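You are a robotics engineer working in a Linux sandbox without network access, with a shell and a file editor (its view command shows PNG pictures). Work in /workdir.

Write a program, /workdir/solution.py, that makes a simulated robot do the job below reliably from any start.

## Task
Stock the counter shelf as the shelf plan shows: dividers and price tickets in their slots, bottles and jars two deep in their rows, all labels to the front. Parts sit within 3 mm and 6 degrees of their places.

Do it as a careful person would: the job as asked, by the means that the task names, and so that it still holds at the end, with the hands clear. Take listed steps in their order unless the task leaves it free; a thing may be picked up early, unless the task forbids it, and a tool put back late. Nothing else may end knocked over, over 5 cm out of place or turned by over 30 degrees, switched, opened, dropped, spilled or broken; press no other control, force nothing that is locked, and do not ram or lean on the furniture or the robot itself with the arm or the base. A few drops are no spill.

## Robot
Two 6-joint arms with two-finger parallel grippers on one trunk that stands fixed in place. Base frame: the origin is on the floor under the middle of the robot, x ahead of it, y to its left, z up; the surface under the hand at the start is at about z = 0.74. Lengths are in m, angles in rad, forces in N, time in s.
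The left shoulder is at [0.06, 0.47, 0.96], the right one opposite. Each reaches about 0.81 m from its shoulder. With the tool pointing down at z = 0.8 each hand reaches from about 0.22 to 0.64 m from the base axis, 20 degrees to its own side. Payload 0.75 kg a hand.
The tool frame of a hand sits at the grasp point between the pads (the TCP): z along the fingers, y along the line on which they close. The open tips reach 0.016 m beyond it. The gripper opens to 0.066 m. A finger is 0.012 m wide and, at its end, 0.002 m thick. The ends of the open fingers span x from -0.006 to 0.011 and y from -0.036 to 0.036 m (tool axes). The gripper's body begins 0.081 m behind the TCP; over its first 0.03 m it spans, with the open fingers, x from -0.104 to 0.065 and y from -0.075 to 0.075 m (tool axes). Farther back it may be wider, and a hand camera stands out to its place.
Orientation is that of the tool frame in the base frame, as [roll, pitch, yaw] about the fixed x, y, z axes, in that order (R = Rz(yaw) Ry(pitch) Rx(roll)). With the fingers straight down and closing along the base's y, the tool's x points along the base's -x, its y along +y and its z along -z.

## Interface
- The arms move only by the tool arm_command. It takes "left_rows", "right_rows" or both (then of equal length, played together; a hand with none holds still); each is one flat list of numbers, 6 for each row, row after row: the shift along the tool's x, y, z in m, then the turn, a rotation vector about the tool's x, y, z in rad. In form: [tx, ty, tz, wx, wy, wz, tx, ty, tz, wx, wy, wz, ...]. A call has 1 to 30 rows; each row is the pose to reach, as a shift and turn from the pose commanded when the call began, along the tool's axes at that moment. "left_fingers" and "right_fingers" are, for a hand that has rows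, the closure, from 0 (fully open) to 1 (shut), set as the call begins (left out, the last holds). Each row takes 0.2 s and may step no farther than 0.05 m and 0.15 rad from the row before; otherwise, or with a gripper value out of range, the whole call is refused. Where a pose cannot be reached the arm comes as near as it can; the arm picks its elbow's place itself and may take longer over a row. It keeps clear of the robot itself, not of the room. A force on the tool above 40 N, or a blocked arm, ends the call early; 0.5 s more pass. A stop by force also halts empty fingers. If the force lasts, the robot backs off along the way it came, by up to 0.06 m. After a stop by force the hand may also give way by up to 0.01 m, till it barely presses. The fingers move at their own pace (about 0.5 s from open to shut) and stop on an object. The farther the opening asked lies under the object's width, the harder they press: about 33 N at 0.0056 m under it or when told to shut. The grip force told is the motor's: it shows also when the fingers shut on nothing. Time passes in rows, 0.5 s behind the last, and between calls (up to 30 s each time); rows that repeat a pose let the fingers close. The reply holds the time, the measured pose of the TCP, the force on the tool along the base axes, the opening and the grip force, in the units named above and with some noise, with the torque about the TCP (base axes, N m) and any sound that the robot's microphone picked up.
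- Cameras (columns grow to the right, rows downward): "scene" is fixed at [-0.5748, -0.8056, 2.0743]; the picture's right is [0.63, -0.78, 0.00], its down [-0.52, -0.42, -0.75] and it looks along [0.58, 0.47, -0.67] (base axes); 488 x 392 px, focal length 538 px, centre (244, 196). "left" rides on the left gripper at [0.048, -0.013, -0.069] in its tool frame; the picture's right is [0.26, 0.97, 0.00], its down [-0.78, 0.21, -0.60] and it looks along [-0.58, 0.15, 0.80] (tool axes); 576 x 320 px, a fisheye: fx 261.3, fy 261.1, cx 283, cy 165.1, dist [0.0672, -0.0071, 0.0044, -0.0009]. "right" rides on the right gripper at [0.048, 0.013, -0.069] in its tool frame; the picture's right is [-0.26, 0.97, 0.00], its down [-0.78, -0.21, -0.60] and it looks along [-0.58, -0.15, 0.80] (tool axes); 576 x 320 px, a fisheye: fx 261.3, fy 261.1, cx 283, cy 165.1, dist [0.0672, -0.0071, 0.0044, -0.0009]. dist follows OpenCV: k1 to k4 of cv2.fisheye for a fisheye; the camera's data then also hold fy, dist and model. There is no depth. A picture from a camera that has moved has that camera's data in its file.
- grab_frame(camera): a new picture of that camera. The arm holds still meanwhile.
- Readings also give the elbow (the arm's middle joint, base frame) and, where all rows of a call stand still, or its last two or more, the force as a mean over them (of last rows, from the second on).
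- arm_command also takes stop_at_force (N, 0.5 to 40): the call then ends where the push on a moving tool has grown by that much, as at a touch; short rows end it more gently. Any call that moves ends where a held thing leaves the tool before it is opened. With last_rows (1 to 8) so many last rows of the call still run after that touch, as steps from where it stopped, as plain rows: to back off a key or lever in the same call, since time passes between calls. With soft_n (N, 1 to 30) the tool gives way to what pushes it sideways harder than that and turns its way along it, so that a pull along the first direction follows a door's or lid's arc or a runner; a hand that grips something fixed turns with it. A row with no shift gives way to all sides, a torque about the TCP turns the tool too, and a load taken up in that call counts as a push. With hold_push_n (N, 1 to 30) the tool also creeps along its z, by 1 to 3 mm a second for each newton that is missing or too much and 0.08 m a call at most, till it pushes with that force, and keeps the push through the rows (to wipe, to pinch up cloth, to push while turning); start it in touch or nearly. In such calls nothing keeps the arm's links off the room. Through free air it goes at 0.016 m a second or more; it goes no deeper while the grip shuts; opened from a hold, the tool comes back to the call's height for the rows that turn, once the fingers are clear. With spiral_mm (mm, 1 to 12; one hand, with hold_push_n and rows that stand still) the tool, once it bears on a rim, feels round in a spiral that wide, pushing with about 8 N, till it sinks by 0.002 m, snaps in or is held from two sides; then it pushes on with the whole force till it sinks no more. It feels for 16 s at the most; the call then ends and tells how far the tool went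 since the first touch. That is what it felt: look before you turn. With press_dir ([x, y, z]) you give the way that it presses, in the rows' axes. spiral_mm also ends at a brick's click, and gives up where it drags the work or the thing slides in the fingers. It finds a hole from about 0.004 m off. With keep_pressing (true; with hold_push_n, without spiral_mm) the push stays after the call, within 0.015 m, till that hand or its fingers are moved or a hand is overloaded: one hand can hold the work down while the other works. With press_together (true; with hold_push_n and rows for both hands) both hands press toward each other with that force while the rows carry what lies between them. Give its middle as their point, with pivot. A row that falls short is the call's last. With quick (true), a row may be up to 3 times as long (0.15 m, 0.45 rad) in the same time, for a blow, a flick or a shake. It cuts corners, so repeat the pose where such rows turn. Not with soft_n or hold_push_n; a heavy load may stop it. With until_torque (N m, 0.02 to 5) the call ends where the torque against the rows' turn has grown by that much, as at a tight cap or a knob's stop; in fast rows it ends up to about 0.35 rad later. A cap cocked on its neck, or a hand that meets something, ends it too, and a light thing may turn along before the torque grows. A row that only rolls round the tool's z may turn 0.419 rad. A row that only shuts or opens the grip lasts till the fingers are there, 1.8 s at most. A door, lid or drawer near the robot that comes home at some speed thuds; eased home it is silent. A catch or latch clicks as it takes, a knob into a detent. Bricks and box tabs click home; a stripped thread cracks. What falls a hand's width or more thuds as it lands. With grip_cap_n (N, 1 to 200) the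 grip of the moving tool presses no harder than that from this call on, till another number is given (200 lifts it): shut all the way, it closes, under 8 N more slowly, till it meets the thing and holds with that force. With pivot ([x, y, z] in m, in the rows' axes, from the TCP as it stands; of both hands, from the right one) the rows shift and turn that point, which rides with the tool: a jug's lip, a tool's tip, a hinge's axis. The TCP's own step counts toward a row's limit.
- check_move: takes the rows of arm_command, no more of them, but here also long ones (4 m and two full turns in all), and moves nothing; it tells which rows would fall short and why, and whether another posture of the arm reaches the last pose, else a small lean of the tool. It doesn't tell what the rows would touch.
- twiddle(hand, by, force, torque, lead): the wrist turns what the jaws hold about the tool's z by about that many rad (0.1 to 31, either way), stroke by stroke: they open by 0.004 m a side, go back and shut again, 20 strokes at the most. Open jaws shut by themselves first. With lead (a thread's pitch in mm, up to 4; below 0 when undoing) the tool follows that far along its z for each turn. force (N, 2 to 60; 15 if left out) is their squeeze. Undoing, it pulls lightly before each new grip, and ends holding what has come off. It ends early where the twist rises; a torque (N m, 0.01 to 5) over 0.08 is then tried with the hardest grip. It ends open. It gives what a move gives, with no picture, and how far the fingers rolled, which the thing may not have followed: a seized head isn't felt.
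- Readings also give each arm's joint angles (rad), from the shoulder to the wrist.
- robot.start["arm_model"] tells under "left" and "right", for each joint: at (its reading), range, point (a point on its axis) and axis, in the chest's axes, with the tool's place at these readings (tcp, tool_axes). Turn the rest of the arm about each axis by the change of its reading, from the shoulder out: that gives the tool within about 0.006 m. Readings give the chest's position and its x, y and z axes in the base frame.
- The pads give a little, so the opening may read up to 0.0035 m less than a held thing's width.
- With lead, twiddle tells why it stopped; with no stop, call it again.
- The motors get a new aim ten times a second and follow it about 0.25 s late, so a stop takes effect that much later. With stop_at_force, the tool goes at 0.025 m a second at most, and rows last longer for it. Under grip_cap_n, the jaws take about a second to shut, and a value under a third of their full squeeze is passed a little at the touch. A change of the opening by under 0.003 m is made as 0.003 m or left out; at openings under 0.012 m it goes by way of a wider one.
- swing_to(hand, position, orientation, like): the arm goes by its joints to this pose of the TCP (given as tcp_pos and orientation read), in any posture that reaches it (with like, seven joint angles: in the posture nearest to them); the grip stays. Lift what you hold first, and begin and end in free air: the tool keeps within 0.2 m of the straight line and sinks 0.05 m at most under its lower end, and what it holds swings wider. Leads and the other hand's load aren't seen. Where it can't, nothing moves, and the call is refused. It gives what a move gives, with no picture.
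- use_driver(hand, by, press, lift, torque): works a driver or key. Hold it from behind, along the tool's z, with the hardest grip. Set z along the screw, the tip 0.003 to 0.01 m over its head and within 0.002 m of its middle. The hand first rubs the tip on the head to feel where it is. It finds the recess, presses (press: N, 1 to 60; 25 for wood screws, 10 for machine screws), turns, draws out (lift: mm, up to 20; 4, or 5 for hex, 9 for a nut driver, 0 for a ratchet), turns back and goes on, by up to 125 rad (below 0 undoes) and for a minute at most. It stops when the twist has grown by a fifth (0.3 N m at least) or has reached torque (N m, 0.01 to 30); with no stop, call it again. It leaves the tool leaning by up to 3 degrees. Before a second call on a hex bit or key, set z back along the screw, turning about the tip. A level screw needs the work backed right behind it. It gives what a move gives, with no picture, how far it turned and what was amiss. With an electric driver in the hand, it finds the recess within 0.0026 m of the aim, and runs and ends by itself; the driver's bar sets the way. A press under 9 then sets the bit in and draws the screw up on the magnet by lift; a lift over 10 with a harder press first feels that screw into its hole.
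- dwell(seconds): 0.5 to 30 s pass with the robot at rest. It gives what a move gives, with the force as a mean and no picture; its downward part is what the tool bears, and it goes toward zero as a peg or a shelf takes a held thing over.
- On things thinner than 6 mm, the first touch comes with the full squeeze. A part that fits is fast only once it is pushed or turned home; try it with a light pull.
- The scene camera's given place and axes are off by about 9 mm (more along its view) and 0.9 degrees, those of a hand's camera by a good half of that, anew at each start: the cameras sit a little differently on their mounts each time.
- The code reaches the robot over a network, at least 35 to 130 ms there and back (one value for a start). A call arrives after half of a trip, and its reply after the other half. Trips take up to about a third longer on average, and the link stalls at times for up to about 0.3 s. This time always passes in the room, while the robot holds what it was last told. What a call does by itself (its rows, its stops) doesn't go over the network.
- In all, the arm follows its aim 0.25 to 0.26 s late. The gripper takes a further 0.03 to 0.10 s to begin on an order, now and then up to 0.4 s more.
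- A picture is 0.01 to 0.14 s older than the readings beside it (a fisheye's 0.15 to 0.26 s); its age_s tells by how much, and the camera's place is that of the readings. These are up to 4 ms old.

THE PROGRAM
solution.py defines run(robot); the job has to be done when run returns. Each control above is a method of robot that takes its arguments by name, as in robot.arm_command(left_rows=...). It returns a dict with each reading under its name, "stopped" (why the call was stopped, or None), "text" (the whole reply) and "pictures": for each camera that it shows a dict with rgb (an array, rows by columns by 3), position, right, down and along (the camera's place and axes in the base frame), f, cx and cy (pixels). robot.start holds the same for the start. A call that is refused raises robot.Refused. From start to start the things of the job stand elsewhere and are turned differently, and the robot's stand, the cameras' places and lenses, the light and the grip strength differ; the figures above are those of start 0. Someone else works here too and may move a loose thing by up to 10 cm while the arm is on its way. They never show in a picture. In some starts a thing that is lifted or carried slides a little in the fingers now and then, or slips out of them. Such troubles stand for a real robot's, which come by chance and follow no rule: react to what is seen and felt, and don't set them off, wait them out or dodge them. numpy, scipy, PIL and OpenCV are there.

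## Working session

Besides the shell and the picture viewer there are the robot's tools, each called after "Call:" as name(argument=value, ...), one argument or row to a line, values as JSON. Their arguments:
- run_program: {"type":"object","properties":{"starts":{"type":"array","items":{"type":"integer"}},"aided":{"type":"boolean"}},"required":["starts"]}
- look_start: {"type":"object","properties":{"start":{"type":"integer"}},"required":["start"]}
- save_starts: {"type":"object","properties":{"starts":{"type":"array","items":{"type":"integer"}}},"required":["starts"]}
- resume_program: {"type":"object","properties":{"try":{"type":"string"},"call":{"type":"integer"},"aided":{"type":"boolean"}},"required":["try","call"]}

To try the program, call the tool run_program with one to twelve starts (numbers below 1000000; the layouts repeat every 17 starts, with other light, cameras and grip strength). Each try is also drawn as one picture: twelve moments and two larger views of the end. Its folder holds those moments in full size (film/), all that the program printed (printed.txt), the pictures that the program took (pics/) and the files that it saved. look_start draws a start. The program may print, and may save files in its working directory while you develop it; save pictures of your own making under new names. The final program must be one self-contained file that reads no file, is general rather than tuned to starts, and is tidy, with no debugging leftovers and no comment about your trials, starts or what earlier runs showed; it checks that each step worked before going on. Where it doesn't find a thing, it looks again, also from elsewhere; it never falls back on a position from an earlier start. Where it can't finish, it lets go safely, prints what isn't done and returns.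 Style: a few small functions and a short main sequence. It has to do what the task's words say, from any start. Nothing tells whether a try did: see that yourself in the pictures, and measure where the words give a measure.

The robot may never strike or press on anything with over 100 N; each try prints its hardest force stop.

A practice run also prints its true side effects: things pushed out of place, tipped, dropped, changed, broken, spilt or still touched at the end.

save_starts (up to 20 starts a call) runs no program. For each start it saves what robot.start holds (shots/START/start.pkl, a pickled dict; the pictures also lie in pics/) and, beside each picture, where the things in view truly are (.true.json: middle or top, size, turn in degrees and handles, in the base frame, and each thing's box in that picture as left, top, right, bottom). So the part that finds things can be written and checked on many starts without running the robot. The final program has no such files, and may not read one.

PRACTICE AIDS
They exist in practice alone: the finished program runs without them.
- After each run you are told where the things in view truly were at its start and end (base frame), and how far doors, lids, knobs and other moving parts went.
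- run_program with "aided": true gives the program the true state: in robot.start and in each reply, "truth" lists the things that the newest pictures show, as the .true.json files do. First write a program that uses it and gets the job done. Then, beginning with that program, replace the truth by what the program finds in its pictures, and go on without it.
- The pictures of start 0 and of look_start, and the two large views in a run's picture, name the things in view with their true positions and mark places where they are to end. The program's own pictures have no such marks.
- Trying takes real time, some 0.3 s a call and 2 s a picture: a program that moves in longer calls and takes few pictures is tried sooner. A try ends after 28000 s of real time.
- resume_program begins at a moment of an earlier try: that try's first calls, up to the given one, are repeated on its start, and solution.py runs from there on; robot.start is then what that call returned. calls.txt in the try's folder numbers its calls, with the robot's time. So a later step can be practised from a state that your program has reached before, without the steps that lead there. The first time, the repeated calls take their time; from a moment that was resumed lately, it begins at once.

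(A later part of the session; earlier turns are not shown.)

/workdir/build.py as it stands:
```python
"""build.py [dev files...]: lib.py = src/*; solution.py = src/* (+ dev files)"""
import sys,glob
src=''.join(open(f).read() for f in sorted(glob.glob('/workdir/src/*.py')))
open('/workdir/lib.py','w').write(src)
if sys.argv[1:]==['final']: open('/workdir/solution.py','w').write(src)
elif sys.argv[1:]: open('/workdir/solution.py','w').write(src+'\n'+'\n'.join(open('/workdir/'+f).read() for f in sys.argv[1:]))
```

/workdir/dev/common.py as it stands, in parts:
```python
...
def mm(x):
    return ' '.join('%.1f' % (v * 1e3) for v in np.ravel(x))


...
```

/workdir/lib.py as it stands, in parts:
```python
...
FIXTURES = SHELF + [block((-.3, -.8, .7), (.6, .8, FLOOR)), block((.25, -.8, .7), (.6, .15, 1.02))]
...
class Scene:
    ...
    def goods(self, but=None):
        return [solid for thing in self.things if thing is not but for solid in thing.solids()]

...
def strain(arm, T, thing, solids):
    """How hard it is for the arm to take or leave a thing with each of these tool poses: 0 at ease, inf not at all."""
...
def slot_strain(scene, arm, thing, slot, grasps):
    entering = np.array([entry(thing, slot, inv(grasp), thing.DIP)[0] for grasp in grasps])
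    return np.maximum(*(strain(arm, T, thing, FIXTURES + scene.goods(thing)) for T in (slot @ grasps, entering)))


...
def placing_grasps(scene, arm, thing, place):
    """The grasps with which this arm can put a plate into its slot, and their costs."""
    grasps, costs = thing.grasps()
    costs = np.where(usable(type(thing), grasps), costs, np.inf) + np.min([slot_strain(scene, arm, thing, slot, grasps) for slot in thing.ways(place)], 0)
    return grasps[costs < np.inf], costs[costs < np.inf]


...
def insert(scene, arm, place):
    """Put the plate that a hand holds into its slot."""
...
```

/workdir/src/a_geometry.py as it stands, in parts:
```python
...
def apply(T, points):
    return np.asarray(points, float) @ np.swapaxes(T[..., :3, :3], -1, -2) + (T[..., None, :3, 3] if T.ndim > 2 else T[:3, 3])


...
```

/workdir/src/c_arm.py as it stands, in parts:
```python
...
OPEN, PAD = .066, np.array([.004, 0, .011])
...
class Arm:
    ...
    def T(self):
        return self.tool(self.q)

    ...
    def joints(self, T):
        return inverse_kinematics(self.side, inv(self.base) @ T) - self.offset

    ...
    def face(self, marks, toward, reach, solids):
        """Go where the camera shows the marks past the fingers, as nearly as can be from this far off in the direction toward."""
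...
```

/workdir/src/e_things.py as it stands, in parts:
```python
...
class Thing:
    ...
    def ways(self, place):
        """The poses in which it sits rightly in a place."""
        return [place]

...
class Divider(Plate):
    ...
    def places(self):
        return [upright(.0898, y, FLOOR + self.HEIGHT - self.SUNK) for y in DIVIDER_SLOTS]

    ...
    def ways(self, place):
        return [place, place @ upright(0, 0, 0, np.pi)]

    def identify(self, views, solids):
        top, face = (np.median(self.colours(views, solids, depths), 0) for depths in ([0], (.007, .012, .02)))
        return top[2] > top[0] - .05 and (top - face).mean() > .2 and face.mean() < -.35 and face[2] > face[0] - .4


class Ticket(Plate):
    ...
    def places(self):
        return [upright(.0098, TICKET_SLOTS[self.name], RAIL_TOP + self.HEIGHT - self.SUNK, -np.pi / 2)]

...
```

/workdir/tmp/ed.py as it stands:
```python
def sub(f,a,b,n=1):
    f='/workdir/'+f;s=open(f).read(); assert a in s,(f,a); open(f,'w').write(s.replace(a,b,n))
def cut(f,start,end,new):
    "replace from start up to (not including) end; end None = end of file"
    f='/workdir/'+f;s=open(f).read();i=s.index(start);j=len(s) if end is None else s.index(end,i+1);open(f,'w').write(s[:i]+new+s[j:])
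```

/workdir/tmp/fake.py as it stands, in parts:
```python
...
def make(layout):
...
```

View /workdir/tmp/a.png

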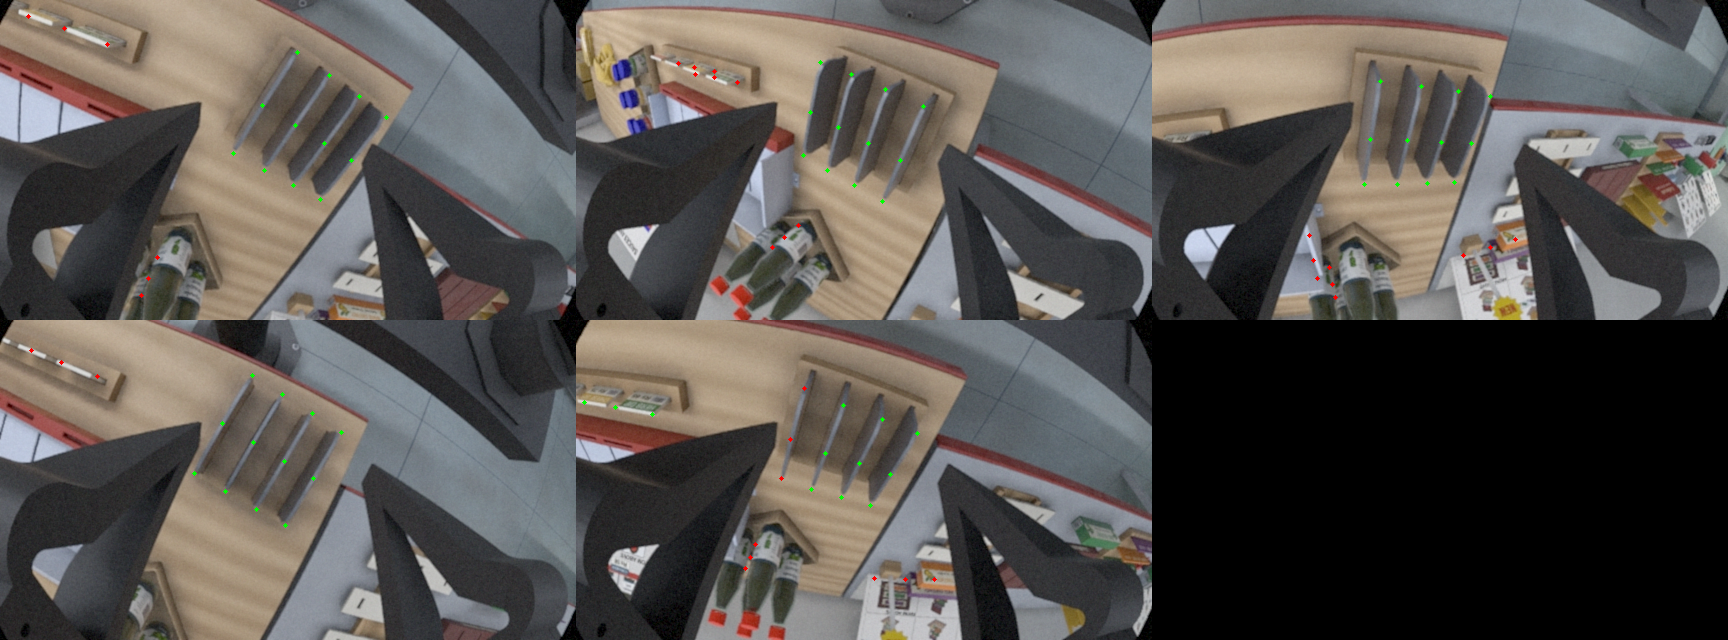

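```bash
cd /workdir && export OMP_NUM_THREADS=1 OPENBLAS_NUM_THREADS=1 && python3 - <<'E'
import sys;sys.path.insert(0,'tmp')
from ed import *
sub('src/e_things.py',"(top - face).mean() > .2 and face.mean() < -.35 and","face.mean() + .1 < top.mean() < .35 and face.mean() < -.12 and")
E
python3 build.py; cd tmp; cat > pl2.py <<'E'
from fake import *
for L in map(int,sys.argv[1:]):
  sc,th=make(L);sc.things=th;D=[t for t in th if isinstance(t,Divider)]
  for t,place in zip(sorted(D,key=lambda t:t.T[0,3]),D[0].places()):
    for arm in sc.arms:
        g,c=placing_grasps(sc,arm,t,place)
        if len(g):
            k=c.argmin();slot=min(t.ways(place),key=lambda s:slot_strain(sc,arm,t,s,g[k][None])[0]);T=slot@g[k]
            print(L,place[1,3],arm.name[0],len(g),'%.2f'%c[k],arm.joints(T).round(2),'tilt %.0f'%np.degrees(np.arccos(-T[2,2])),'pad',mm(apply(T,PAD)),'pick',np.min(c+strain(arm,t.T@g,t,FIXTURES+sc.goods(t))).round(2))
    t.T=place
E
python3 pl2.py 10 11
```

```text
10 0.12 l 159 0.02 [ 0.62  0.99  0.84 -0.3   0.97 -2.4 ] tilt 25 pad 89.8 120.0 807.0 pick 0.11
10 0.04 l 103 0.22 [ 0.83  1.    0.99 -0.85  0.76 -1.8 ] tilt 45 pad 59.8 40.0 807.0 pick inf
10 -0.04 r 54 0.49 [ 0.9   1.08  0.86 -0.95  0.83 -1.7 ] tilt 50 pad 47.8 -40.0 807.0 pick inf
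10 -0.12 r 134 0.07 [ 0.72  0.98  0.97 -0.67  0.75 -2.02] tilt 40 pad 89.8 -120.0 807.0 pick inf
11 0.12 l 165 0.01 [ 0.6   0.96  0.9  -0.3   0.93 -2.41] tilt 25 pad 89.8 120.0 807.0 pick 0.03
11 0.04 l 114 0.17 [ 0.79  1.01  0.97 -0.83  0.75 -1.84] tilt 45 pad 74.8 40.0 807.0 pick 0.19
11 -0.04 r 28 0.72 [ 0.93  1.13  0.82 -1.08  0.84 -1.6 ] tilt 55 pad 47.8 -40.0 807.0 pick inf
11 -0.12 r 127 0.10 [ 0.75  1.    0.98 -0.83  0.71 -1.87] tilt 45 pad 89.8 -120.0 807.0 pick inf
```

```bash
cd /workdir && wc -l src/*.py dev/*.py && cat src/a_geometry.py src/b_view.py
```

```text
   195 src/a_geometry.py
   113 src/b_view.py
   252 src/c_arm.py
   196 src/d_shelf.py
   192 src/e_things.py
    42 src/f_aLabels.py
   139 src/f_containers.py
    90 src/g_scene.py
   130 src/h_plan.py
   171 src/i_moves.py
    56 src/j_main.py
   105 dev/common.py
    49 dev/div1.py
    10 dev/full.py
    36 dev/ins1.py
    58 dev/ins2.py
    45 dev/ins3.py
    21 dev/probe.py
    50 dev/rec.py
    19 dev/settle1.py
    14 dev/surv2.py
    34 dev/survey.py
  2017 total
"""Stock the counter shelf: dividers, price tickets, bottles and jars, as the shelf plan shows.

All places are in the shelf's frame: origin under the middle of the red rail's front, x into the
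shelf, y to the left, z up from the floor. Each arm first calibrates itself on the shelf's edges.
"""
import cv2
import numpy as np
from scipy.ndimage import gaussian_filter1d
from scipy.spatial.transform import Rotation

X, Y, Z = np.eye(3)


class Trouble(Exception):
    """A step did not work."""


# ---------------------------------------------------------------- poses

def turn(axis, angle):
    """Rotation matrices about axis 0, 1 or 2, for any array of angles."""
    R = np.zeros(np.shape(angle) + (3, 3))
    i, j = (axis + 1) % 3, (axis + 2) % 3
    R[..., axis, axis] = 1
    R[..., i, i] = R[..., j, j] = np.cos(angle)
    R[..., j, i] = np.sin(angle)
    R[..., i, j] = -np.sin(angle)
    return R


def pose(p=(0, 0, 0), R=np.eye(3)):
    p, R = np.asarray(p, float), np.asarray(R, float)
    T = np.zeros(np.broadcast_shapes(p.shape[:-1], R.shape[:-2]) + (4, 4))
    T[..., :3, :3], T[..., :3, 3], T[..., 3, 3] = R, p, 1
    return T


def upright(x, y, z, yaw=0.):
    return pose((x, y, z), turn(2, yaw))


def inv(T):
    return np.linalg.inv(T)


def apply(T, points):
    return np.asarray(points, float) @ np.swapaxes(T[..., :3, :3], -1, -2) + (T[..., None, :3, 3] if T.ndim > 2 else T[:3, 3])


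def shifted(T, by):
    return pose(T[..., :3, 3] + by, T[..., :3, :3])


def nudge(T, twist):
    """T after a shift and a turn along its own axes."""
    return T @ pose(twist[:3], cv2.Rodrigues(np.array(twist[3:6], float))[0])


def between(A, B):
    """The twist with which nudge takes A to B."""
    D = inv(A) @ B
    return np.concatenate([D[..., :3, 3], Rotation.from_matrix(D[..., :3, :3]).as_rotvec()], -1)


def yaw_of(T):
    return np.arctan2(T[..., 1, 0], T[..., 0, 0])


def wrap(angle):
    return (angle + np.pi) % (2 * np.pi) - np.pi


def unit(v):
    return v / np.linalg.norm(v, axis=-1, keepdims=True)


def aim(heading, tilt, roll=0.):
    """Tool axes leaning by tilt from straight down toward heading. At roll 0 the camera is underneath."""
    return turn(2, heading) @ turn(1, np.pi - np.asarray(tilt)) @ turn(2, roll)


def lattice(*axes):
    return np.stack(np.meshgrid(*axes, indexing='ij'), -1).reshape(-1, len(axes))


def jacobian(f, x, step=1e-5):
    r = f(x)
    return r, np.stack([(f(x + step * e) - r) / step for e in np.eye(len(x))], -1)


def solve(f, spread, x=None, rounds=3, outlier=1.):
    """Robust least squares on f(x), with x held near zero by its spread. Gives x, its information and f(x)."""
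    spread = np.asarray(spread, float)
    x = np.zeros(len(spread)) if x is None else x
    for _ in range(rounds):
        r, J = jacobian(f, x)
        w = 1 / (1 + (r / outlier) ** 2)
        H = J.T @ (J * w[:, None]) + np.diag(spread ** -2)
        x = x - np.linalg.solve(H, J.T @ (w * r) + x / spread ** 2)
    return x, H, f(x)


# ---------------------------------------------------------------- solids

def block(low, high, T=np.eye(4)):
    """A solid is its middle's pose, its half sizes and a radius that is added round about its z."""
    low, high = np.array(low, float), np.array(high, float)
    return T @ pose((low + high) / 2), abs(high - low) / 2, 0.


def column(radius, low, high, T):
    return T @ pose((0, 0, (low + high) / 2)), np.array([0, 0, (high - low) / 2]), radius


def ball(middle, radius):
    return pose(middle), np.zeros(3), radius


def skin(solid):
    """Points spread over a solid's surface."""
    T, half, radius = solid
    grid = lattice(np.linspace(-1, 1, 3 if radius else 5), (-1, 0, 1), (-1, 0, 1))
    return apply(T, grid * half + radius * unit(grid * (1, 1, 0) + 1e-9))


def distance(points, solid):
    T, half, radius = solid
    if not half.any():
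        return np.linalg.norm(points - T[:3, 3], axis=-1) - radius
    d = abs((points - T[:3, 3]) @ T[:3, :3]) - half
    side = np.hypot(np.maximum(d[..., 0], 0), np.maximum(d[..., 1], 0)) - radius
    return np.hypot(np.maximum(side, 0), np.maximum(d[..., 2], 0)) + np.minimum(np.maximum(side, d[..., 2]), 0)


def gap(points, radii, solids, most=.04):
    """The least distance from balls to solids, up to most."""
    out = np.full(points.shape[:-2], most)
    if points.size:
        low, high = points.reshape((-1,) + points.shape[-2:]).min(0), points.reshape((-1,) + points.shape[-2:]).max(0)
        for T, half, radius in solids:
            size = abs(T[:3, :3]) @ half + radius + most + radii[:, None]
            near = ((low < T[:3, 3] + size) & (high > T[:3, 3] - size)).all(1)
            if near.any():
                out = np.minimum(out, (distance(points[..., near, :], (T, half, radius)) - radii[near]).min(-1))
    return out


def hidden(eye, points, solids):
    """Which points lie behind one of the solids, as seen from eye."""
    out = np.zeros(np.broadcast_shapes(np.shape(eye), points.shape)[:-1], bool)
    for T, half, radius in solids:
        start, way = (eye - T[:3, 3]) @ T[:3, :3], (points - eye) @ T[:3, :3] + 1e-12
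        size = half + (radius, radius, 0 if half.any() else radius)
        a, b = (-size - start) / way, (size - start) / way
        enter, leave = np.minimum(a, b), np.maximum(a, b)
        if radius:
            flat = (way[..., :2] ** 2).sum(-1)
            mid = -(way * start)[..., :2].sum(-1) / flat
            spread = np.sqrt(np.maximum(mid ** 2 - ((start[..., :2] ** 2).sum(-1) - radius ** 2) / flat, 0))
            enter[..., 0], leave[..., 0] = mid - spread, mid + spread
        enter, leave = enter.max(-1), leave.min(-1)
        out |= (enter < leave) & (leave > 0) & (enter < 1 - .002 / np.linalg.norm(way, axis=-1))
    return out


# ---------------------------------------------------------------- kinematics

LIMITS = np.array([[-3.054, -1.815, .035, -3.054, -1.833, -3.054], [3.054, 1.222, 3.107, 3.054, 1.85, 3.054]])
UPPER_ARM, ELBOW_BEND, FOREARM, HAND = np.hypot(.0595, .3), np.arctan2(.0595, .3), .3, .1998


def shoulder(side):
    return np.array([.06, .47 * side, .96])


def links(side, q):
    """Frames of the elbow, the wrist and the tool for joint angles q, in the base frame."""
    upper = turn(2, -side * q[..., 0]) @ turn(1, q[..., 1])
    elbow = pose(shoulder(side) + upper @ (.0595, 0, .3), upper @ turn(1, q[..., 2]))
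    wrist = elbow @ pose((0, 0, FOREARM), turn(2, -side * q[..., 3]) @ turn(1, q[..., 4]))
    return elbow, wrist, wrist @ pose((0, 0, HAND), turn(2, -side * q[..., 5]))


def inverse_kinematics(side, T):
    """Joint angles for tool poses T, with the elbow up and the wrist bent forward; nan out of reach."""
    w = T[..., :3, 3] - HAND * T[..., :3, 2] - shoulder(side)
    heading, r = np.arctan2(w[..., 1], w[..., 0]), np.hypot(w[..., 0], w[..., 1])
    c = (r ** 2 + w[..., 2] ** 2 - UPPER_ARM ** 2 - FOREARM ** 2) / (2 * UPPER_ARM * FOREARM)
    bend = np.arccos(np.where(abs(c) < 1, c, np.nan))
    lean = np.arctan2(r, w[..., 2]) - np.arctan2(FOREARM * np.sin(bend), UPPER_ARM + FOREARM * c)
    M = np.swapaxes(turn(2, heading) @ turn(1, lean + bend), -1, -2) @ T[..., :3, :3]
    return np.stack([-side * heading, lean - ELBOW_BEND, bend + ELBOW_BEND, -side * np.arctan2(M[..., 1, 2], M[..., 0, 2]),
                     np.arccos(np.clip(M[..., 2, 2], -1, 1)), -side * np.arctan2(M[..., 2, 1], -M[..., 2, 0])], -1)


# ---------------------------------------------------------------- pictures

# A finger in the tool frame, y from its pad: two convex parts, and the corners of its outline.
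FINGER_PARTS = [np.array([[9.2, 0, 16], [-1.1, 0, 16], [-26, 6, -60], [-26, 24, -60], [21.5, 25.5, -42], [21, 3, -40]]) / 1000,
                np.array([[x, y, z] for x, z in [(0, -70), (0, -40), (22, -40), (28, -47), (29, -56), (27, -70)] for y in (3, 25)]) / 1000]
FINGER_OUTLINE = np.array([[16.3, 15.6, -20], [9, .06, 16], [-1.18, -.11, 15.64], [-16.35, 3.78, -30]]) / 1000


def both_fingers(points, opening):
    return [(points + Y * opening / 2) * (1, side, 1) for side in (1, -1)]


class View:
    """A picture of a hand's fisheye camera; T is the camera's place."""

    def __init__(self, picture, arm):
        self.rgb = picture['rgb'].astype(np.float32)
        self.focal = np.array([picture['f'], picture['fy']])
        self.centre = np.array([picture['cx'], picture['cy']]) - .5
        self.lens = np.r_[np.array(picture['dist'])[::-1], 1]
        self.q, self.opening, self.screens = arm.q, arm.opening, arm.other.solids()
        self.locate(arm)

    def locate(self, arm):
        """Take the camera's place and the fingers' shadow from the arm's present calibration."""
        self.mount, self.T = arm.mount, arm.tool(self.q) @ arm.mount
        mask = np.zeros(self.rgb.shape[:2], np.uint8)
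        t = np.linspace(0, 1, 9)[:, None, None, None]
        for part in FINGER_PARTS:
            for V in both_fingers(part, self.opening):
                uv = self.project((V[:, None] * t + V * (1 - t)).reshape(-1, 3), self.mount)
                cv2.fillConvexPoly(mask, cv2.convexHull(np.int32(uv.clip(-900, 1500))), 1)
        v, u = np.indices(mask.shape)
        mask[np.hypot(u - self.centre[0], v - self.centre[1]) > 298] = 1
        mask[[0, -1]] = mask[:, [0, -1]] = 1
        self.free = np.float32(cv2.dilate(mask, np.ones((7, 7))) == 0)
        self.brightness = np.percentile(self.rgb[self.free > 0].mean(1), 60)

    def project(self, points, T=None):
        T = self.T if T is None else T
        P = (np.asarray(points, float) - T[:3, 3]) @ T[:3, :3]
        r = np.hypot(P[..., 0], P[..., 1]) + 1e-12
        angle = np.minimum(np.arctan2(r, P[..., 2]), 1.5)
        return P[..., :2] * (angle * np.polyval(self.lens, angle ** 2) / r)[..., None] * self.focal + self.centre

    def from_above(self, middle, span, z):
        """The level z round a point as a map with a pixel to the millimetre: red, green, blue, and whether it shows."""
        steps = np.arange(int(span * 2000)) / 1000 - span
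        grid = lattice(steps + middle[1], steps + middle[0], [z])[:, [1, 0, 2]]
        return sample(np.dstack([self.rgb, self.free]), self.project(grid)).reshape(len(steps), -1, 4)

    def sees(self, uv):
        return sample(self.free, uv) > .99

    def shows(self, points, solids):
        return self.sees(self.project(points)) & ~hidden(self.T[:3, 3], points, [*solids, *self.screens])


def sample(image, uv):
    uv = np.asarray(uv, np.float32)
    flat = uv.reshape(-1, 2)
    padded = np.concatenate([flat, np.zeros((1024 - len(flat) % 1024, 2), np.float32)]).reshape(-1, 1024, 2)
    out = cv2.remap(image, padded, None, cv2.INTER_LINEAR)
    return out.reshape((-1,) + image.shape[2:])[:len(flat)].reshape(uv.shape[:-1] + image.shape[2:])


def edge(a, b, count, inward=(0, 0, 0), colour=(0, 0, 0)):
    """Rows of point, direction, inward direction and the step in colour that is met on going inward."""
    a, b = np.array(a, float), np.array(b, float)
    t = (np.arange(count)[:, None] + .5) / count
    return np.c_[a + t * (b - a), np.tile(np.r_[unit(b - a), inward, colour], (count, 1))]


def edge_normals(view, edges, T):
    """Pixels of the edge points and the inward normals there, for a camera at T."""
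    uv = view.project(edges[:, :3], T)
    normal = unit(view.project(edges[:, :3] + 1e-3 * edges[:, 3:6], T) - uv + 1e-9)[:, ::-1] * (1, -1)
    inward = ((view.project(edges[:, :3] + 1e-3 * edges[:, 6:9], T) - uv) * normal).sum(1)
    return uv, normal * np.where(inward < 0, -1, 1)[:, None]


def strips(image, uv, normal, reach):
    """The picture along each normal in half pixels, averaged a little along the edge."""
    steps = np.arange(-reach - 2, reach + 2.01, .5)
    along = normal[:, None, None, ::-1] * (1, -1) * np.array([-1.5, 0, 1.5])[:, None, None]
    values = sample(image, uv[:, None, None] + steps[:, None] * normal[:, None, None] + along).mean(1)
    return steps, gaussian_filter1d(values, 1.2, axis=1)


def strongest(steps, slope, reach):
    """Place and height of each row's best peak within reach; the height is 0 where there is none."""
    slope = np.where(abs(steps) <= reach + .5, slope, -1e9)
    k = np.argmax(slope * np.exp(-.15 * (steps / reach) ** 2), 1)
    a, b, c = (slope[np.arange(len(k)), k + i] for i in (-1, 0, 1))
    peak = (np.minimum(a, c) > -1e8) & (b >= np.maximum(a, c))
    return steps[k] + .25 * peak * (a - c) / np.minimum(a - 2 * b + c, -1e-6), b * peak


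def edge_slopes(view, edges, uv, normal, reach):
    """The step in colour along each normal: of the kind that the edge names, or of any kind if it names none."""
    steps, values = strips(view.rgb, uv, normal, reach)
    slope = 2 * np.gradient(values, axis=1)
    named = np.einsum('nsc,nc->ns', slope, edges[:, 9:12])
    return steps, np.where(edges[:, 9:12].any(1)[:, None], named, np.linalg.norm(slope, axis=2) / 1.7)


def find_edges(view, edges, T, reach):
    """Seek each edge point along its normal. Gives the pixels found, the normals and the edges' strength."""
    uv, normal = edge_normals(view, edges, T)
    offset, strength = strongest(*edge_slopes(view, edges, uv, normal, reach), reach)
    return uv + offset[:, None] * normal, normal, strength
```

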